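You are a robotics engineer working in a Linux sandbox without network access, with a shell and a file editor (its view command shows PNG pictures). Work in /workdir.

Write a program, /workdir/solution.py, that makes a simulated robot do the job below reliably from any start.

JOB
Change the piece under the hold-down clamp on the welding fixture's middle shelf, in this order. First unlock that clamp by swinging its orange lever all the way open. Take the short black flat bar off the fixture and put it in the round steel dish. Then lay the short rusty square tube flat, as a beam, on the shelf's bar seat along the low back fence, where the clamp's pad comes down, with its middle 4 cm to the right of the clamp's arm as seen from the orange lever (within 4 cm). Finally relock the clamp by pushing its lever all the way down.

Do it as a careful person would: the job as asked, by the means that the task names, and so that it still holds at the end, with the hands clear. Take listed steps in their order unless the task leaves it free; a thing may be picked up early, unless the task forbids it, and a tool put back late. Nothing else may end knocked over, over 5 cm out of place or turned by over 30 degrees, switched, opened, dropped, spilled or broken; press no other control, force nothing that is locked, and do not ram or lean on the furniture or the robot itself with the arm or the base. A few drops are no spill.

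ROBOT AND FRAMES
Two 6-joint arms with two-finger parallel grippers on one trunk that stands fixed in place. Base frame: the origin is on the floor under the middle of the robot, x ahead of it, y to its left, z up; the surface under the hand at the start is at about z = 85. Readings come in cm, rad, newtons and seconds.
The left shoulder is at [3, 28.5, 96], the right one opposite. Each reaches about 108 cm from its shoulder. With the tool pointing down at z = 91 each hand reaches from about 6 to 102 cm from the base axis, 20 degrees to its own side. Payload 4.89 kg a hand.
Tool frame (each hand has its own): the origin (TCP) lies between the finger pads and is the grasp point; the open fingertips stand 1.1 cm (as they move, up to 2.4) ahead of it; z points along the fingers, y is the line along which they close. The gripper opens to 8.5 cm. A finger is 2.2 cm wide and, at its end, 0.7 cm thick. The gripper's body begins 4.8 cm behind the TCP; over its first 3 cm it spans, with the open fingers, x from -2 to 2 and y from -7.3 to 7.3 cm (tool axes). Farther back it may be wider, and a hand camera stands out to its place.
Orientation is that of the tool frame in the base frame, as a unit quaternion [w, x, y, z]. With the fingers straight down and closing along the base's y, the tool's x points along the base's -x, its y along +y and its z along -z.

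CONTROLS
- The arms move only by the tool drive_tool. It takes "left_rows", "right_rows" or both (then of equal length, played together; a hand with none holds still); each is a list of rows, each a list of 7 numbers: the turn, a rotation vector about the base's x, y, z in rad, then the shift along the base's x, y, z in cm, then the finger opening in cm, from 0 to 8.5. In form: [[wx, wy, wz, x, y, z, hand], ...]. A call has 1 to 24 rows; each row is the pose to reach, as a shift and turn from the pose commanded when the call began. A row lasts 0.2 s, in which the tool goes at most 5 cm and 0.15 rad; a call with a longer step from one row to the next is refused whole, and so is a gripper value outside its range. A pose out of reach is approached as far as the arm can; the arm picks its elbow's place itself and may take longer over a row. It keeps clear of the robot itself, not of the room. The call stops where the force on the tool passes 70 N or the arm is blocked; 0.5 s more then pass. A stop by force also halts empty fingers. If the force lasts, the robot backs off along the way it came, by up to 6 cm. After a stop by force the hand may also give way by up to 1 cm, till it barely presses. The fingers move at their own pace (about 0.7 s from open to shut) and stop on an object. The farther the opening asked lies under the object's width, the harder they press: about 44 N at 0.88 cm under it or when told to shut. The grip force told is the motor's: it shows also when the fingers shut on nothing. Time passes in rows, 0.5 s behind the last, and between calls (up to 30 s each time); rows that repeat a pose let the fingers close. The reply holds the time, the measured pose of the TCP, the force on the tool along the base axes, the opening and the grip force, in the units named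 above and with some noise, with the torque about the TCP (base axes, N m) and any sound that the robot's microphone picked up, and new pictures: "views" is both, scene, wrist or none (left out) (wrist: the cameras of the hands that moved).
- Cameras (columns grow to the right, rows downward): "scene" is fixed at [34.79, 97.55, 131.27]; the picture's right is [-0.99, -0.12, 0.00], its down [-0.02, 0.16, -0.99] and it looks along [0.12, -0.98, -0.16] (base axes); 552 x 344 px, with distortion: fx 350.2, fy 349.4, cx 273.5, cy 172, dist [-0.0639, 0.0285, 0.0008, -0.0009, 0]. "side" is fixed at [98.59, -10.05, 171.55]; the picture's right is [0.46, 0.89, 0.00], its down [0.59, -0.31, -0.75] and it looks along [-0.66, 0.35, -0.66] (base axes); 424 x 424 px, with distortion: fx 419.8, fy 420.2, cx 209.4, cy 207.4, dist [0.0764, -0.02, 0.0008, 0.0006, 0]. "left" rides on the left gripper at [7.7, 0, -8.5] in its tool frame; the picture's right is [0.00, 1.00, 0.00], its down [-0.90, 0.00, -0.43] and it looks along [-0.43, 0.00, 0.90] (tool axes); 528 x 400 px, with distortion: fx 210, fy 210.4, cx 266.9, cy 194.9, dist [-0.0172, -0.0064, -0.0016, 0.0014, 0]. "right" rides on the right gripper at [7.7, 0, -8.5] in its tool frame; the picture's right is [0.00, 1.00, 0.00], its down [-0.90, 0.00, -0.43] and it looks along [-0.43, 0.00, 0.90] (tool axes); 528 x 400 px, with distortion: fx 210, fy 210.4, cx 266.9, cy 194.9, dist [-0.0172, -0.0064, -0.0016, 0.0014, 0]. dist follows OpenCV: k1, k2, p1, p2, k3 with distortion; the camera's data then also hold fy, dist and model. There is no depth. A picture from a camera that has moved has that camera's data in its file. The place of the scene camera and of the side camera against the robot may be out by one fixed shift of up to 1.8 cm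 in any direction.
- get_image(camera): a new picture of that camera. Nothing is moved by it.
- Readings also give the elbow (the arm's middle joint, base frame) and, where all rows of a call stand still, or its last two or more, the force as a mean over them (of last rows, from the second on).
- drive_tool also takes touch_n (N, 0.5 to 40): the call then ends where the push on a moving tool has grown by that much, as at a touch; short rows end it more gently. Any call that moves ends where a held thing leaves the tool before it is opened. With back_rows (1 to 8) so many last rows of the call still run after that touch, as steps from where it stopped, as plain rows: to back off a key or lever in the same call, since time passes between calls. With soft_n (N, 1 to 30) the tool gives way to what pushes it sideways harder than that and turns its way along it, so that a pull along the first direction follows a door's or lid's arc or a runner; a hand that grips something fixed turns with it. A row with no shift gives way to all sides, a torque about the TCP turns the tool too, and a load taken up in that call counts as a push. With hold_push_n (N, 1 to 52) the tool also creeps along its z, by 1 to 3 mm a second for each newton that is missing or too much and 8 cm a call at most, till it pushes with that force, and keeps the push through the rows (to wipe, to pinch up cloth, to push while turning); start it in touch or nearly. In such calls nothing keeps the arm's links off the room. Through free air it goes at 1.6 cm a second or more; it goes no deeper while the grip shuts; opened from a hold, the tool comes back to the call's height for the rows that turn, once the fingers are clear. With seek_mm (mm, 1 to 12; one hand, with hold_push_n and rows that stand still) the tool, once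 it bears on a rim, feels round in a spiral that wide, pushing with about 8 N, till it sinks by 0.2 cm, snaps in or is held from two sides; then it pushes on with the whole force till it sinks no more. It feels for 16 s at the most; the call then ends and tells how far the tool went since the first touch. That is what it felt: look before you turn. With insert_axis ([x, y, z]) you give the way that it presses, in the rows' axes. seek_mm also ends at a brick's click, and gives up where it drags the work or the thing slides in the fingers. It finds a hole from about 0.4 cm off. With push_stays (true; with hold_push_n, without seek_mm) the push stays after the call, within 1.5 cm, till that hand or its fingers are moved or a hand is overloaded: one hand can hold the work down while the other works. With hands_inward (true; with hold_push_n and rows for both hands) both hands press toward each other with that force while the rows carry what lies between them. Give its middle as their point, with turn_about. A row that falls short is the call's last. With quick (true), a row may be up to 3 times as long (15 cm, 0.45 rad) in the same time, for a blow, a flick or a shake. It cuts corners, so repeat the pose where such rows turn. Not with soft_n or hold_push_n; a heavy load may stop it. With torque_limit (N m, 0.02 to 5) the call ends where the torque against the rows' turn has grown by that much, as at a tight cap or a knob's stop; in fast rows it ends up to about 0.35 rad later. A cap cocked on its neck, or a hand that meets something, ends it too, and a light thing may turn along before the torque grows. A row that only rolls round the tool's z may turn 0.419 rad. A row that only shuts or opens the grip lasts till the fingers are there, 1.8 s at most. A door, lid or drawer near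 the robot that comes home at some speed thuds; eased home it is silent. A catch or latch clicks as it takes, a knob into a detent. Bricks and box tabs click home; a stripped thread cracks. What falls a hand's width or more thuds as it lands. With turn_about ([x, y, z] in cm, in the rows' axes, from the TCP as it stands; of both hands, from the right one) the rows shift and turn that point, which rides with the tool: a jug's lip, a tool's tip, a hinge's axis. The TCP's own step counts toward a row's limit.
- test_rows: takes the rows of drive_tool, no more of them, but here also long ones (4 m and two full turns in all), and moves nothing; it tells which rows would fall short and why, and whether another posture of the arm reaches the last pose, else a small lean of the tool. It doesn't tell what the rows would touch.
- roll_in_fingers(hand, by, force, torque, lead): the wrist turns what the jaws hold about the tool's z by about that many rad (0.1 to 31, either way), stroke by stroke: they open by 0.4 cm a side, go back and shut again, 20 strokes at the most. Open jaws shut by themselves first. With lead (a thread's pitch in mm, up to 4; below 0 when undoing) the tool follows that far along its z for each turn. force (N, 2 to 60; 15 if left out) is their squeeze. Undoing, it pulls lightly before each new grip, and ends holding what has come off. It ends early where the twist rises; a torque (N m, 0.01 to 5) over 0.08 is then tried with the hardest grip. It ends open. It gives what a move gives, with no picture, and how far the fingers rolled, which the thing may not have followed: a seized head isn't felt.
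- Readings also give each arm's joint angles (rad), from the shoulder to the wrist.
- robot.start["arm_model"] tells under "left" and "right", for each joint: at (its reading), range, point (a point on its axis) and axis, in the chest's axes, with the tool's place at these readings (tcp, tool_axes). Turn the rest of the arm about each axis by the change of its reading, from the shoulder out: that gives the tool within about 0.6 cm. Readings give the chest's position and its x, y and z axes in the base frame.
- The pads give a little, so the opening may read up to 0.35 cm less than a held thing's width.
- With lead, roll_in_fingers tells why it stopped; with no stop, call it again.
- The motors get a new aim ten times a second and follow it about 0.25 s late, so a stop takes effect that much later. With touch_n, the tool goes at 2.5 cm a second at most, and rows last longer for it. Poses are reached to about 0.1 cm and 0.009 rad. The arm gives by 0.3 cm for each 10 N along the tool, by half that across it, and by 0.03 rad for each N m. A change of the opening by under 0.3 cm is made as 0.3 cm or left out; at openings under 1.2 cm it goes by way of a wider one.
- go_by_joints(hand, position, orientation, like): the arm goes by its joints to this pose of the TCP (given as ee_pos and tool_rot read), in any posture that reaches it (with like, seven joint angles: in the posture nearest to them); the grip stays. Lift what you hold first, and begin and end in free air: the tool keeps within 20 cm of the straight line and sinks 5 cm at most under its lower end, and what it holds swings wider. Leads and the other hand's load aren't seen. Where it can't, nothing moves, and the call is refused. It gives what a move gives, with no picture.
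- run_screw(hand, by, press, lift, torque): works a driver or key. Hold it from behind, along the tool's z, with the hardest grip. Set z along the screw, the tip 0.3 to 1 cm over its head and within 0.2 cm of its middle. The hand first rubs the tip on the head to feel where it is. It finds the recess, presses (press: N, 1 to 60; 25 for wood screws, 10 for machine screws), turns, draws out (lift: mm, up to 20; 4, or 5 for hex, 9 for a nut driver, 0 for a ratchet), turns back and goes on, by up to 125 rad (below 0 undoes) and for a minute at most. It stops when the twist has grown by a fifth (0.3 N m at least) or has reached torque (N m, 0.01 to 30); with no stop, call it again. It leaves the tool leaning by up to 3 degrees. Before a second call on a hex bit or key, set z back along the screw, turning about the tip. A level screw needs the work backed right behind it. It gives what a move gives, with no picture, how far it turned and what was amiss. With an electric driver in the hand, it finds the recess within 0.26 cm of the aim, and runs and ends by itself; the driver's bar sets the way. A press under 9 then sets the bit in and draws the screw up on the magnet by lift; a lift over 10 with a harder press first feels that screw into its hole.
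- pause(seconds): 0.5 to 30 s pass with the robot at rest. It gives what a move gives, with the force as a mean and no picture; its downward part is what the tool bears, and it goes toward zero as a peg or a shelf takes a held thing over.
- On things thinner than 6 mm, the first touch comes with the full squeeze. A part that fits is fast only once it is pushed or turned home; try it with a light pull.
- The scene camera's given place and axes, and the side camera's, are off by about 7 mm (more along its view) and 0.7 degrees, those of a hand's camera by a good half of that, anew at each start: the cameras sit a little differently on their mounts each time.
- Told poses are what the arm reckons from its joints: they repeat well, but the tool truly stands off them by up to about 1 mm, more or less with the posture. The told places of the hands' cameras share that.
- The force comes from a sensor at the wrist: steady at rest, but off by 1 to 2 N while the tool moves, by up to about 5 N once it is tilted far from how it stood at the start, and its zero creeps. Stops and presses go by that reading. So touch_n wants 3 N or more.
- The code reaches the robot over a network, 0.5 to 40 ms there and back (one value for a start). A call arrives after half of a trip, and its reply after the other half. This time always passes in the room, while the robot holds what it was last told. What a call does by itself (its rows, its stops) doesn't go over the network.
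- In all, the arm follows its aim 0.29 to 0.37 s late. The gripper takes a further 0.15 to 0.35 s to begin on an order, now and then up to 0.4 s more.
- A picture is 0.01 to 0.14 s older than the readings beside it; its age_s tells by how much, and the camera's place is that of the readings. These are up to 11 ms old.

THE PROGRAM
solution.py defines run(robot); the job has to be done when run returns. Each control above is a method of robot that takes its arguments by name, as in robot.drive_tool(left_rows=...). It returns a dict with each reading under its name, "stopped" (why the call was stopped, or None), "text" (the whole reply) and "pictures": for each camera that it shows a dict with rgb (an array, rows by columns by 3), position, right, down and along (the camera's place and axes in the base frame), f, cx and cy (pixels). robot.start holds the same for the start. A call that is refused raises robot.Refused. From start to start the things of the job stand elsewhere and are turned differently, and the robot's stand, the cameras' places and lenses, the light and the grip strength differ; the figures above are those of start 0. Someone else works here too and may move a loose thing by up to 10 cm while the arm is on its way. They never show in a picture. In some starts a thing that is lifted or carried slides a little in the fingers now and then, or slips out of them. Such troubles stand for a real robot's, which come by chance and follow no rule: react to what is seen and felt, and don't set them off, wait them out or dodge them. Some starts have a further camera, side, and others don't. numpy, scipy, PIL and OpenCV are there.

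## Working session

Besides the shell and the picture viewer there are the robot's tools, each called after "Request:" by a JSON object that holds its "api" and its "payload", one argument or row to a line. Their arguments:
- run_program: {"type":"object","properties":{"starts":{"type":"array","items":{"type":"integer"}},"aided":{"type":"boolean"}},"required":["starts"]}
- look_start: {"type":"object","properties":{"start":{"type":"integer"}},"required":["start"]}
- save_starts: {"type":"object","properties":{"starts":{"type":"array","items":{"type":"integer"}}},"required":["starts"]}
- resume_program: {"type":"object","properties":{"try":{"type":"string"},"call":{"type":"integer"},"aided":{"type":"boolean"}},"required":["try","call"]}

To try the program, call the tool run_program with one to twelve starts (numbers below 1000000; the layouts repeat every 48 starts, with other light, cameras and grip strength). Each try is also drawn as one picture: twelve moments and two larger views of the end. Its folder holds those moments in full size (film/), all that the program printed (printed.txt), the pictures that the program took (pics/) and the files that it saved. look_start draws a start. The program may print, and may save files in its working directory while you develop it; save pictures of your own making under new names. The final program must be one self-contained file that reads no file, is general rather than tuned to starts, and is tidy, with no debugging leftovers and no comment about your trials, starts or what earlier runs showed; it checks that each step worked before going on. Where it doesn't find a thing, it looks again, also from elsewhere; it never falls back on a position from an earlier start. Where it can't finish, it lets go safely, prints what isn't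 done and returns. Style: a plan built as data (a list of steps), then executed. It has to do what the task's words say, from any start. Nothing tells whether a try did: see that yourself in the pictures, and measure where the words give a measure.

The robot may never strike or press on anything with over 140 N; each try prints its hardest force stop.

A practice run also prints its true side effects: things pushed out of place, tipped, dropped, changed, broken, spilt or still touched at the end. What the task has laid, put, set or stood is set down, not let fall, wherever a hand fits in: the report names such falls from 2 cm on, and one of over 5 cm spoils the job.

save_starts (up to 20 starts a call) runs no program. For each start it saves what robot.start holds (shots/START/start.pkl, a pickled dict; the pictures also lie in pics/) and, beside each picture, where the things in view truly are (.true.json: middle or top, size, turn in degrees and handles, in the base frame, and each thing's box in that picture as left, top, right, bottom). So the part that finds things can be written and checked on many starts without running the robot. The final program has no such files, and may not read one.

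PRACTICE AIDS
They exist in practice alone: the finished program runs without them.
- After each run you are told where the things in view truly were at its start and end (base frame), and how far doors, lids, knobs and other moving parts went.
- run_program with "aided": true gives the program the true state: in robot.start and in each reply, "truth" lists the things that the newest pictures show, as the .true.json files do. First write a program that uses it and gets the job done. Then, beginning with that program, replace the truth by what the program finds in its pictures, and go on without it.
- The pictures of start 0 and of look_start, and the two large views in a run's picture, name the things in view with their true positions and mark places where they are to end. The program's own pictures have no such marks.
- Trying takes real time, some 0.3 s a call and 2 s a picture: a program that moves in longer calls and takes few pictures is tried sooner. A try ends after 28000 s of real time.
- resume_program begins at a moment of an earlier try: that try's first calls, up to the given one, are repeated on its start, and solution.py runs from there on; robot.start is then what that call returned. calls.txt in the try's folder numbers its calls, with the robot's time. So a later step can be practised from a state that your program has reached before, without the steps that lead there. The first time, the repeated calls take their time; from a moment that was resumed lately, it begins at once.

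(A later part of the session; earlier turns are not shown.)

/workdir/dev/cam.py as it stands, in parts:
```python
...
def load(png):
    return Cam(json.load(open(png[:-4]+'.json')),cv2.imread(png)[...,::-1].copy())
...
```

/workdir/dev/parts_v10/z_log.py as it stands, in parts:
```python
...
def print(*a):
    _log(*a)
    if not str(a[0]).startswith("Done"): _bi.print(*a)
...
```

```bash
cd /workdir; cat dev/res.sh; cat dev/parts/z_resume.py; sed -n 100,162p dev/parts/b_arm.py; python - <<'E'
import json
for n in ('110','123','125','130','148','164'):
    j=json.load(open(f'runs/054_start1251/pics/{n}_left.json')); print(n,j['position'],j['along'],j['down'])
from PIL import Image
d='runs/054_start1251/'
fs=[d+'pics/%s_left.png'%n for n in ('110','123','130','148')]
W=Image.new('RGB',(1056,800))
for i,f in enumerate(fs): W.paste(Image.open(f),(528*(i%2),400*(i//2)))
W.save('/tmp/v1251.png')
E
```

```text
cd /workdir; sed "s/PIVOTSPEC/$1/" dev/parts/z_resume.py > dev/parts/z_x.py; python dev/build.py log z_x


# ================= DEV RESUME: goes on with the tube from the middle of an earlier try
_MODEL = {'left': {'at': [0.23265, -0.20577, 0.0, 1.01875, 0.8135, 1.5708, 0.233], 'range': [[-2.96706, 2.96706], [-1.65806, 1.95477], [0.0, 0.0], [0.03491, 2.86234], [-1.15192, 4.76475], [-2.96706, 2.96706], [-3.05433, 3.05433]], 'point': [[6.0, 42.0, 0.0], [2.82, 28.57, 0.0], [2.82, 28.57, 0.0], [-2.61, 43.32, 41.6], [25.09, 36.76, 68.55], [22.16, 24.4, 68.55], [31.9, 22.09, 58.55]], 'axis': [[0.0, 0.0, -1.0], [0.2306, 0.9731, 0.0], [0.0, 0.0, 0.0], [0.2306, 0.9731, 0.0], [-0.2306, -0.9731, 0.0], [0.9731, -0.2306, 0.0006], [-0.0006, 0.0001, 1.0]], 'slides': [False, False, False, False, False, False, False], 'tcp': [31.91, 22.09, 44.35], 'tool_axes': [[-1.0, -0.0003, -0.0006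], [-0.0003, 1.0, -0.0001], [0.0006, -0.0001, -1.0]]}, 'right': {'at': [0.5236, 0.09407, 0.0, 0.79796, 0.89413, 1.57394, 0.52273], 'range': [[-2.96706, 2.96706], [-1.65806, 1.95477], [0.0, 0.0], [0.03491, 2.86234], [-1.15192, 4.76475], [-2.96706, 2.96706], [-3.05433, 3.05433]], 'point': [[6.0, -42.0, 0.0], [-0.9, -30.05, 0.0], [-0.9, -30.05, 0.0], [9.11, -39.4, 42.31], [35.53, -24.14, 66.92], [29.18, -13.14, 66.92], [37.88, -8.16, 56.94]], 'axis': [[0.0, 0.0, 1.0], [-0.5, 0.866, 0.0], [0.0, 0.0, 0.0], [-0.5, 0.866, 0.0], [0.5, -0.866, 0.0], [-0.866, -0.5, -0.0021], [0.0034, -0.0017, -1.0]], 'slides': [False, False, False, False, False, False, False], 'tcp': [37.92, -8.18, 42.74], 'tool_axes': [[-1.0, -0.0009, -0.0034], [-0.0008, 1.0, -0.0017], [0.0034, -0.0017, -1.0]]}}
_PIVOT = PIVOTSPEC
def run(robot):
    spy = _Spy(robot); spy.start = dict(robot.start); spy.start.setdefault("arm_model", _MODEL)
    cell = Cell(spy); room = cell.room
    room.clamp = shift(*_PIVOT); room.lever = LEVER_OPEN
    table = cell.eyes.views(TABLE_SIGHTS); room.clamp = calibrate(table, room.clamp)
    shelf = cell.eyes.views(SHELF_SIGHTS); room.clamp = fit_clamp(shelf, room.clamp)
    room.dish = find_dish(table, room); cell.eyes.note(BAR, find_piece(table, BAR, room).piece)
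    cell.eyes.note(TUBE, find_piece(shelf, TUBE, room).piece)
    for step in PLAN[3:]:
        print(step.what, carry_out(cell, step))

    def posture(self, angles):
        """For a stack of joint angles: the tool poses, and balls that cover the links."""
        swing, shoulder, elbow, wrist_1, wrist_2, roll = (angles[:, [k]] for k in range(6))
        up = np.array([0.0, 0.0, 1.0])
        out = np.hstack([np.cos(swing), -np.sin(swing), 0 * swing])
        inward = np.cross(out, up)
        pitch = wrist_1 - shoulder - elbow
        link = np.cos(pitch) * out + np.sin(pitch) * up
        z = np.sin(wrist_2) * (np.sin(pitch) * out - np.cos(pitch) * up) + np.cos(wrist_2) * inward
        x = -np.cos(roll) * link + np.sin(roll) * np.cross(z, link)
        knee = self.upper * (np.sin(shoulder) * out + np.cos(shoulder) * up)
        end = knee + self.fore * (np.sin(shoulder + elbow) * out + np.cos(shoulder + elbow) * up)
        cuff = end + self.offset * inward
        wrist = cuff + self.link * link
        rods = [(0 * out, 13.8 * inward, 6.2, 3), (13.8 * inward, knee + 13.8 * inward, 5.3, 8),
                (knee + 14.7 * inward, knee + 2.7 * inward, 5.7, 3),
                (knee + 0.7 * inward, end + 0.7 * inward, 4.0, 14), (end, end + 2 * inward, 6.0, 2),
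                (end + 5 * inward, cuff, 4.2, 4), (cuff - link, wrist + link, 4.2, 5),
                (wrist - 2 * z, wrist + 8 * z, 4.2, 5)]
        rim = [end - 3.8 * inward + 4.5 * (np.cos(angle) * out + np.sin(angle) * up)      # of the forearm's drum
               for angle in np.radians(np.arange(0, 360, 22.5))]
        rods += [(spot, spot, 1.7, 1) for spot in rim]
        centres = np.stack([a + (b - a) * s for a, b, _, n in rods for s in np.linspace(0, 1, n)], axis=1)
        radii = np.concatenate([np.full(n, radius) for _, _, radius, n in rods])
        poses = np.tile(np.eye(4), (len(angles), 1, 1))
        poses[:, :3, 0], poses[:, :3, 2] = x * self.sign, z * self.sign
        poses[:, :3, 1] = np.cross(poses[:, :3, 2], poses[:, :3, 0])
        poses[:, :3, 3] = self.base + (wrist + self.tool * z) * self.sign
        return poses, self.base + centres * self.sign, radii


class Arm:
    """Drives one arm and keeps its readings."""

    def __init__(self, robot, side):
        self.robot, self.side = robot, side
        self.linkage = Linkage(robot.start, side)
        self.mount = np.eye(4)      # correction of the camera's pose, found by calibration
        self.table_tone = np.array([4.5, 0.06])     # how bright and how red the table is to that camera
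        self.load = None            # the piece held, with its pose in the tool frame
        self.home = shift(*HOME * self.linkage.sign) @ DOWN
        self.read(robot.start)
        self.aim, self.opening = self.pose, min(self.width, 8.5)

    def read(self, reply):
        w, x, y, z = reply[self.side + "_tool_rot"]
        self.pose = shift(*reply[self.side + "_ee_pos"])
        self.pose[:3, :3] = Rotation.from_quat([x, y, z, w]).as_matrix()
        self.width = reply[self.side + "_grip_width"]
        self.newtons = np.linalg.norm(reply[self.side + "_ft_force"])

    def play(self, poses, **options):
        """One call through the poses; tells why it was stopped, or None."""
        rows = [[*Rotation.from_matrix(pose[:3, :3] @ self.aim[:3, :3].T).as_rotvec().tolist(),
                 *(pose[:3, 3] - self.aim[:3, 3]).tolist(), float(self.opening)] for pose in poses]
        try:
            reply = self.robot.drive_tool(**{self.side + "_rows": rows}, **options)
        except self.robot.Refused as refusal:
            raise Trouble(f"a move was refused: {refusal}") from refusal
        self.read(reply)
        self.aim = self.pose if reply["stopped"] else poses[-1]
        return reply["stopped"]
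110 [72.56, 30.42, 101.91] [-0.108, -0.7075, -0.6983] [-0.1079, -0.69, 0.7158]
123 [56.82, 14.52, 109.6] [0.6482, 0.001, -0.7615] [0.7615, 0.0027, 0.6482]
125 [48.98, 13.18, 106.33] [0.715, 0.3026, -0.6303] [0.3399, 0.6372, 0.6916]
130 [63.43, 2.32, 101.97] [0.1278, 0.7001, -0.7025] [0.1211, 0.692, 0.7116]
148 [81.97, -12.4, 115.55] [0.7004, 0.7117, 0.0546] [-0.7104, 0.7024, -0.0441]
164 [74.79, -1.66, 134.15] [0.6401, 0.4278, -0.6381] [-0.2971, 0.9038, 0.3079]
```

View /tmp/v1251.png

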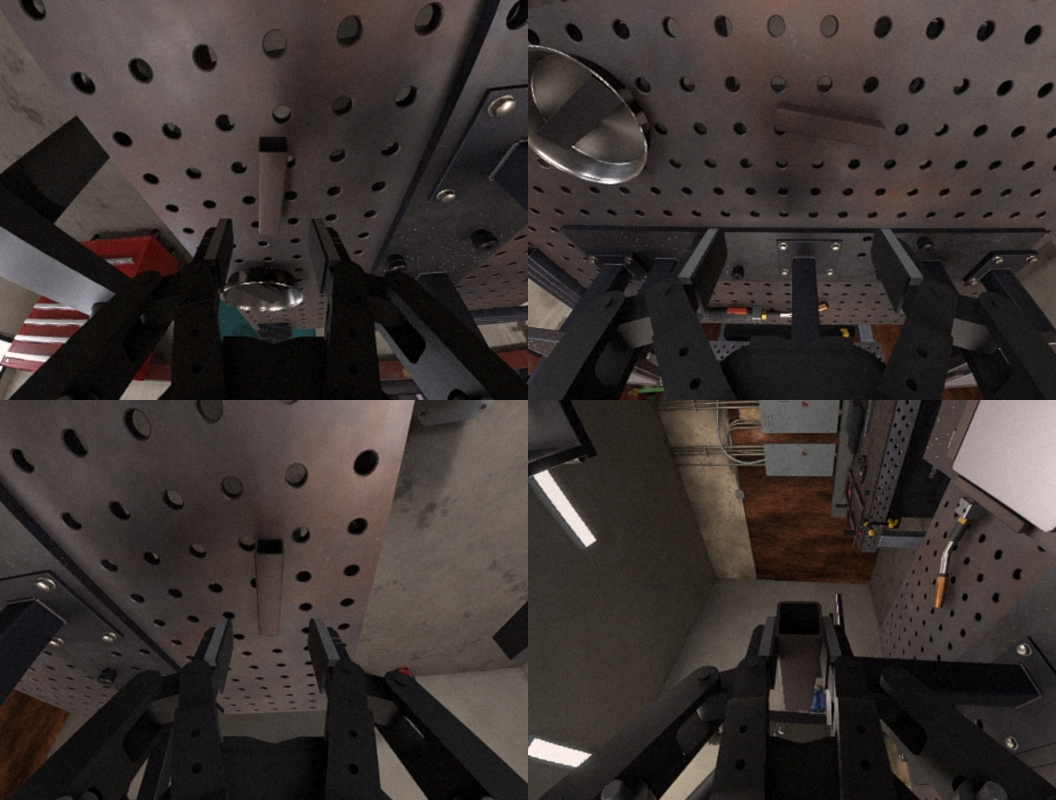

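```bash
cd /workdir; cat > solution.py <<'E'
def run(robot):
    s = robot.start
    print({k: s[k] for k in s if k.startswith("left") or k in ("clock", "stopped")})
    print(s.get("text", "")[:400])
E
```

```text
(no output)
```

Request:
{"api": "resume_program", "payload": {
  "try": "054_start1251",
  "call": 114
}}

```text
start 1251: the program ran to its end; ended at 271 s after 0 calls; force stops 0; side effects: scrap end is still touched; picture: runs/055_start1251/film.png
truly, at the start (base frame, cm): middle clamp lever middle [77.8, 13.8, 116.8], turned to -0.0 degrees (shut 0.0, open 58.0); flat bar middle [94.0, 10.0, 112.9], turned -90.0 degrees; steel parts dish middle [65.4, -9.2, 87.1], turned 141.0 degrees; rusty tube end middle [70.4, 14.7, 86.3], turned 80.0 degrees; crossbar seat top [95.4, 15.1, 112.3], turned -90.0 degrees
truly, at the end (base frame, cm): middle clamp lever middle [79.1, 13.8, 123.9], turned to 57.9 degrees (shut 0.0, open 58.0); flat bar middle [64.8, -9.4, 87.4], turned 118.0 degrees; steel parts dish middle [65.4, -9.2, 87.1], turned 141.0 degrees; rusty tube end middle [77.1, 0.3, 116.9], turned 82.0 degrees; crossbar seat top [95.4, 15.1, 112.3], turned -90.0 degrees; middle clamp bar middle [87.1, 13.8, 122.4], turned to 79.4 degrees (shut -1.0, open 82.0); foot plate middle [95.9, -12.6, 104.8], turned -90.0 degrees; knurled table bolt middle [87.5, -2.5, 86.2], turned -90.0 degrees; welding fixture middle [93.7, 14.8, 115.6], turned -90.0 degrees; right clamp bar middle [91.3, -16.0, 138.7], turned to -0.0 degrees (shut -1.0, open 82.0); right push clamp lever middle [94.7, -23.6, 133.5], turned to 0.0 degrees (shut 0.0, open 98.0); knurled table bolt middle [97.5, 2.5, 86.2], turned -90.0 degrees; right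 clamp lever middle [92.9, -29.5, 138.7], turned to 0.0 degrees (shut 0.0, open 58.0)
truly, parts that move: middle clamp lever turns from 0 (shut) to 58 (open) degrees: -0 at the start, -0 to 58 on the way, 57.9 at the end; middle clamp bar turns from -1 (shut) to 82 (open) degrees: -0 at the start, -0 to 79.8 on the way, 79.4 at the end; right clamp bar turns from -1 (shut) to 82 (open) degrees: 0 at the start, 0 to 0 on the way, -0 at the end; right push clamp lever turns from 0 (shut) to 98 (open) degrees: 0 at the start, 0 to 0 on the way, 0 at the end; right clamp lever turns from 0 (shut) to 58 (open) degrees: -0 at the start, -0 to -0 on the way, 0 at the end; left clamp bar turns from -1 (shut) to 82 (open) degrees: 0 at the start, 0 to 0 on the way, -0 at the end; left push clamp lever turns from 0 (shut) to 98 (open) degrees: 98 at the start, 98 to 98 on the way, 98 at the end; left clamp lever turns from 0 (shut) to 58 (open) degrees: 0 at the start, 0 to 0 on the way, 0 at the end
{'stopped': None, 'clock': 271.1, 'left_ee_pos': [75.19, -3.9, 114.43], 'left_tool_rot': [0.624, -0.448, 0.639, -0.028], 'left_ft_force': [0.6, -0.9, -0.8], 'left_torque': [-0.05, 0.18, -0.01], 'left_grip_width': 2.56, 'left_finger_force': 25.3, 'left_joint angles': [0.696, 0.857, 0.0, 1.028, 2.82, 2.763, 1.258], 'left_elbow': [30.21, 20.88, 123.8], 'left hand out of reach, approached as far as the arm can': "row 6 (row 6: the arm would meet the robot's body; short by 0.6 cm and 0.035 rad)", "left joints allow a turn about the tool's z of": [0.0, 0.0]}
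clock: 271.1
left_ee_pos: [75.19, -3.9, 114.43]
left_tool_rot: [0.624, -0.448, 0.639, -0.028]
left_ft_force: [0.6, -0.9, -0.8]
left_torque: [-0.05, 0.18, -0.01]
left_grip_width: 2.56
left_finger_force: 25.3
left_joint angles: [0.696, 0.857, 0.0, 1.028, 2.82, 2.763, 1.258]
left_elbow: [30.21, 20.88, 123.8]
left hand out of reach, approached as far as the arm can: row 6 (row 6: the arm would meet th
```

```bash
cd /workdir; cp dev/final_v10.py solution.py; md5sum solution.py; sed -n 1,99p dev/parts/b_arm.py; sed -n 215,425p dev/parts/b_arm.py
```

```text
9f685d7f416597cbbb177488d4590f62  solution.py


# ------------------------------------------------------------------ the arm

HOME = np.array([33.0, 48.0, 134.0])        # where the left hand waits; the right one opposite
FINGER_HALF_WIDTH = 1.1
STANCE_WEIGHTS = np.array([1, 1, 1, 20, 20, 10])    # the way in cm for a unit step of each part of a stance


def finger_reach(opening):
    """How far the fingertips stand ahead of the TCP; they swing on links 5.7 cm long."""
    return np.sqrt(5.7 ** 2 - (opening / 2 - 0.55) ** 2) - 3.27


def hand_balls(opening, fingers=True):
    """Balls (x, y, z, radius in the tool frame) that cover the hand and its camera."""
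    half, tip = opening / 2, finger_reach(opening)
    balls = [(0, 0, -10.5, 3.9), (0, 0, -13.5, 3.9), (0, 0, -6.5, 2.3), (8.3, 0, -9.6, 2.3),
             (5.3, 0, -11, 1.3), (-4.1, 0, -8.8, 1.3), (-4.1, 0, -10.6, 1.3)]
    for side in (-1, 1):
        balls += [(0, side * 2.6, -6.5, 2.0), (0, side * (4.2 + 0.3 * half), -6.3, 1.8)]
        if fingers:
            balls += [(0, side * (half + 1.5), tip - 5.0, 1.6)]
            balls += [(x, side * (half + 0.35), tip - z, 0.35)
                      for x in (-0.8, 0, 0.8) for z in (0.3, 1.1, 1.9, 2.7, 3.5)]
    return np.array(balls, float)


def piece_balls(piece):
    """Balls that cover a piece."""
    length, width, height = piece.size
    spots = [(x, y, 0) for x in np.linspace(-1, 1, 7) * (length - height) / 2
             for y in {(width - height) / 2, (height - width) / 2}]
    return np.column_stack([apply(piece.pose, spots), np.full(len(spots), 0.65 * height)])


class Linkage:
    """One arm's kinematics, with the elbow up; the right arm is the left one's mirror image.

    A stance is the TCP's x, y and z with the wrist's pitch, bend and roll.  Between two stances
    the TCP goes straight and the wrist stays within its range.
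    """

    SPARE_REACH, SPARE_TURN = 0.35, 0.1
    INNER_BALLS = 28        # the balls of the shoulder, the upper arm and the forearm come first

    def __init__(self, start, side):
        model = start["arm_model"][side]
        points, joints = np.array(model["point"]), [0, 1, 3, 4, 5, 6]
        across = np.array(model["axis"][1])

        def planar(first, second):
            return np.linalg.norm(np.cross(points[second] - points[first], across))

        self.sign = np.array([1.0, 1.0 if side == "left" else -1.0, 1.0])
        self.base = points[0] + start["chest position"]
        self.upper, self.fore = planar(1, 3), planar(3, 4)
        self.offset = abs((points[5] - points[0]) @ across)
        self.link = abs((points[6] - points[5]) @ model["axis"][5])
        self.tool = abs((model["tcp"] - points[5]) @ model["axis"][6])
        self.limits = np.array(model["range"])[joints]
        self.limits[4] = np.radians([14, 166])      # clear of the wrist's singular postures

    def joints(self, poses, spare=1.0):
        """Joint angles for a stack of tool poses; NaN where they leave less than that much to spare."""
        x, z = poses[:, :3, 0] * self.sign, poses[:, :3, 2] * self.sign
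        wrist = (poses[:, :3, 3] - self.base) * self.sign - self.tool * z
        with np.errstate(invalid="ignore"):
            out = np.sqrt(wrist[:, 0] ** 2 + wrist[:, 1] ** 2 - self.offset ** 2)
        swing = np.arctan2(wrist[:, 1], wrist[:, 0]) + np.arctan2(self.offset, out)
        cos, sin = np.cos(swing), np.sin(swing)
        pitch = np.arctan2(z[:, 0] * cos + z[:, 1] * sin, -z[:, 2])
        link = np.column_stack([cos * np.cos(pitch), sin * np.cos(pitch), np.sin(pitch)])
        out, up = out - self.link * np.cos(pitch), wrist[:, 2] - self.link * np.sin(pitch)
        span = np.hypot(out, up)
        elbow = np.arccos(np.clip((span ** 2 - self.upper ** 2 - self.fore ** 2)
                                  / (2 * self.upper * self.fore), -1, 1))
        shoulder = np.arctan2(out, up) - np.arctan2(self.fore * np.sin(elbow),
                                                    self.upper + self.fore * np.cos(elbow))
        angles = np.column_stack([
            -swing, shoulder, elbow, pitch + shoulder + elbow,
            np.arccos(np.clip(z[:, 0] * sin - z[:, 1] * cos, -1, 1)),
            np.arctan2(np.sum(np.cross(link, x) * z, axis=1), -np.sum(link * x, axis=1))])
        left = np.minimum(angles - self.limits[:, 0], self.limits[:, 1] - angles).min(axis=1) / self.SPARE_TURN
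        left = np.minimum(left, (self.upper + self.fore - span) / self.SPARE_REACH)
        angles[~(np.minimum(left, (out + self.link * np.cos(pitch)) / 12) > spare)] = np.nan
        return angles

    def stances(self, poses):
        angles = self.joints(poses, -np.inf)
        return np.column_stack([poses[:, :3, 3], angles[:, 3] - angles[:, 1] - angles[:, 2], angles[:, 4:]])

    def poses(self, stances):
        x, y, _ = ((stances[:, :3] - self.base) * self.sign).T
        aside = (self.offset + self.tool * np.cos(stances[:, 4])) / np.hypot(x, y)
        swing = np.arctan2(y, x) + np.arcsin(np.clip(aside, -1, 1))
        poses = self.posture(np.column_stack([-swing, 0 * x, 0 * x, stances[:, 3:]]))[0]
        poses[:, :3, 3] = stances[:, :3]
        return poses
        self.play([self.aim] * 3)
        if widening:        # on letting go the robot stays where it stands
            self.aim = self.pose

    def look(self):
        picture = self.robot.get_image(camera=self.side)["pictures"][self.side]
        return View(picture, self)


# ------------------------------------------------------------------ keeping clear

def box_distance(points, boxes):
    """From each point to the nearest of the boxes; negative inside one."""
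    boxes = np.asarray(boxes, np.float32).reshape(-1, 3, 2)
    points = points.astype(np.float32)[..., None, :]
    outside = np.maximum(boxes[..., 0] - points, points - boxes[..., 1])
    distance = np.linalg.norm(np.maximum(outside, 0), axis=-1) + np.minimum(outside.max(axis=-1), 0)
    return distance.min(axis=-1)


def ball_distance(points, balls):
    """From each point to the nearest of the balls."""
    distances = cdist(points.reshape(-1, 3), balls[:, :3]) - balls[:, 3]
    return distances.min(axis=1, initial=100.0).reshape(points.shape[:-1])


def grow_trees(ends, advance, lowest, rounds):
    """A way between two stances, from trees grown out of both until they meet; or None."""
    random = np.random.default_rng(0)
    trees = [[[end]] for end in ends]       # each tree is a list of the ways from its root

    def grow(tree, aim):
        way = tree[np.linalg.norm((np.array([way[-1] for way in tree]) - aim) * STANCE_WEIGHTS, axis=1).argmin()]
        end = advance(way[-1], aim)
        if not np.allclose(end, way[-1]):
            way = way + [end]
            tree.append(way)
        return way

    for count in range(rounds):
        side = count % 2
        aim = ends[0] + random.uniform(size=2).repeat(3) * (ends[1] - ends[0])
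        aim += random.normal(size=6) * min(5 + count / 10, 14) / STANCE_WEIGHTS
        aim[0] = max(aim[0], lowest)
        first = grow(trees[side], aim if count else ends[1])
        second = grow(trees[1 - side], first[-1])
        if np.allclose(first[-1], second[-1]):
            return (first + second[-2::-1])[::-1 if side else 1]
    return None


def shorten(way, advance):
    """Leaves out the corners of a way that can be spared, and draws the others in."""
    for share in (0.5, 0.5, 0.25):
        index = 1
        while index < len(way) - 1:
            before, corner, after = way[index - 1:index + 2]
            drawn_in = corner + share * ((before + after) / 2 - corner)
            if np.allclose(advance(before, after), after):
                del way[index]
                continue
            if np.allclose(advance(before, drawn_in), drawn_in) and np.allclose(advance(drawn_in, after), after):
                way[index] = drawn_in
            index += 1
    return way


class Room:
    """What stands around the arms, and ways between it.  One arm works while the other is home."""

    MARGIN = 3.0
    SWING = 10.0        # how far a piece would reach down if it swung round between the fingers

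    def __init__(self, arms):
        self.arms = arms
        self.clamp = None           # the clamp's frame
        self.lever = LEVER_SHUT     # the lever's angle; None while it is not known
        self.dish = None            # the pose of the dish's foot
        self.pieces = {}            # the pieces that lie somewhere, by name

    def local(self, pose):
        return relative(self.clamp, pose)

    def on_shelf(self, pose):
        return self.local(pose)[2, 3] > SHELF_TOP - 3

    def in_dish(self, pose):
        return self.dish is not None and gap(pose, self.dish @ shift(z=DISH_SEAT_Z))[0] < 2.8

    def over_dish(self, pose):
        return self.dish is not None and np.hypot(*(pose - self.dish)[:2, 3]) < DISH_RIM

    def same_place(self, seen, piece, within=1.0):
        """Whether what is seen is that piece where it lay; all of the dish counts as one place."""
        return seen is not None and seen.name == piece.name and (
            gap(seen.pose, piece.pose)[0] < within or self.in_dish(seen.pose) and self.in_dish(piece.pose))

    def clamp_boxes(self):
        return ((SHUT_CLAMP_BOXES if self.lever != LEVER_OPEN else [])
                + (OPEN_CLAMP_BOXES if self.lever != LEVER_SHUT else []))

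    def boxes(self):
        return FIXTURE_BOXES + self.clamp_boxes()

    def fixture_distance(self, points, boxes=None):
        return box_distance(apply(np.linalg.inv(self.clamp), points), boxes or self.boxes())

    def loose_balls(self, skip=None):
        balls = [piece_balls(piece) for piece in self.pieces.values() if piece.name != skip]
        if self.dish is not None:
            ring = np.linspace(0, 2 * np.pi, 40, endpoint=False)
            for radius, height in ((DISH_FLOOR + 0.6, 1.2), (DISH_FLOOR + 0.8, 2.4), (DISH_RIM, DISH_HEIGHT - 0.4)):
                spots = np.column_stack([np.cos(ring), np.sin(ring), 0 * ring]) * radius + [0, 0, height]
                balls.append(np.column_stack([apply(self.dish, spots), np.full(len(ring), 0.5)]))
        return np.vstack(balls + [np.empty((0, 4))])

    def waiting_balls(self, arm):
        """Balls round the other arm as it stands at home."""
        other = self.arms[arm is self.arms[0]]
        _, centres, radii = other.linkage.posture(other.linkage.joints(other.home[None]))
        hand = hand_balls(8.5)
        return np.column_stack([np.vstack([centres[0], apply(other.home, hand[:, :3])]),
                                np.concatenate([radii, hand[:, 3]]) + 2])

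    def clearance(self, arm, angles, opening=None, load=None, fingers=True, skip=None, boxes=None):
        """For each set of joint angles the least free space round the arm; -100 if out of reach.

        A place counts as tight where the load, if it swung down, would sweep a loose thing along.
        """
        result, valid = np.full(len(angles), -100.0), ~np.isnan(angles).any(axis=1)
        if not valid.any():
            return result
        poses, links, link_radii = arm.linkage.posture(angles[valid])
        carried = hand_balls(arm.width if opening is None else opening, fingers)
        if load is not None:
            carried = np.vstack([carried, piece_balls(load)])
        hand, inner = apply(poses, carried[:, :3]), Linkage.INNER_BALLS
        own = np.linalg.norm(hand[:, :, None] - links[:, None, :inner], axis=-1) - link_radii[:inner]
        points, radii = np.hstack([links, hand])[:, 3:], np.concatenate([link_radii, carried[:, 3]])[3:]
        loose = self.loose_balls(skip)
        free = np.minimum(box_distance(points, MAST_BOXES),
                          ball_distance(points, np.vstack([loose, self.waiting_balls(arm)])))
        if self.clamp is not None:
            free = np.minimum(free, self.fixture_distance(points, boxes))
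        free = np.minimum((free - radii).min(axis=1), (own.min(axis=2) - carried[:, 3]).min(axis=1) + 1.0)
        if load is not None:
            swung = np.maximum(apply(poses, piece_balls(load)[:, :3]) - (0, 0, self.SWING), (-np.inf, -np.inf, TABLE_Z))
            free = np.minimum(free, np.maximum(ball_distance(swung, loose).min(axis=1), 1.0))
        result[valid] = free
        return result

    def free_at(self, arm, poses, **hand):
        return self.clearance(arm, arm.linkage.joints(np.asarray(poses)), **hand)

    def free_along(self, arm, poses, **hand):
        """The least clearance on straight ways through the tool poses."""
        way = [poses[0][None]] + [between(a, b, np.linspace(0, 1, int(gap(a, b)[0] / 2.0) + 2)[1:])
                                  for a, b in zip(poses, poses[1:])]
        angles = arm.linkage.joints(np.concatenate(way))
        if np.isnan(angles).any() or np.abs(np.diff(angles, axis=0)).max(initial=0) > 1.0:
            return -100.0
        return self.clearance(arm, angles, **hand).min()

    def route(self, arm, target):
        """The stances of a free way from where the arm is to the target, or None.

        A piece is carried no nearer to the table's edge than it is at either end of its way.
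        """
        linkage, poses = arm.linkage, np.array([arm.aim, target])
        ends = linkage.stances(poses)
        at_ends = self.clearance(arm, linkage.joints(poses, -np.inf), load=arm.load)

        def advance(first, last):
            """The last free stance on the straight way between two."""
            way = np.linspace(first, last, int(np.linalg.norm((last - first) * STANCE_WEIGHTS) / 2.5) + 2)[1:]
            away = np.linalg.norm((way[:, None] - ends) * STANCE_WEIGHTS, axis=-1)
            needed = np.minimum(margin, (at_ends - 0.3 + 0.1 * np.maximum(away - 3, 0)).min(axis=1))
            angles = linkage.joints(linkage.poses(way), spare=0.3)
            for begin in range(0, len(way), 10):
                free = self.clearance(arm, angles[begin:begin + 10], load=arm.load) > needed[begin:begin + 10]
                if not free.all():
                    return np.vstack([first, way])[begin + free.argmin()]
            return last

        if not at_ends[1] > 0:
            return None
        for margin, back, rounds in ((self.MARGIN, 0, 200), (self.MARGIN / 2, 0, 200), (self.MARGIN / 2, 15, 600)):
            way = grow_trees(ends, advance, ends[:, 0].min() - back if arm.load else 0, rounds)
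            if way is not None:
                return shorten(way, advance)
        return None

    def travel(self, arm, target, opening=None):
        """Moves the hand through free air to the target, once the other arm is home.

        Fingers that are to have another opening there close before the way, or open after it.
        """
        other = self.arms[arm is self.arms[0]]
        opening = arm.opening if opening is None else opening
        if opening < arm.opening:
            arm.set_fingers(opening)
        arm.aim = arm.pose
        way = self.route(arm, target)
        if way is None:
            raise NoWay(f"there is no free way for the {arm.side} arm")
        if target is not arm.home and gap(other.pose, other.home)[0] > 2:
            self.travel(other, other.home)
        for a, b in zip(way, way[1:]):
            arm.sweep(lambda shares: arm.linkage.poses(a + shares[:, None] * (b - a)), 3.0 if arm.load else 4.0)
        if opening > arm.opening:
            arm.set_fingers(opening)
```

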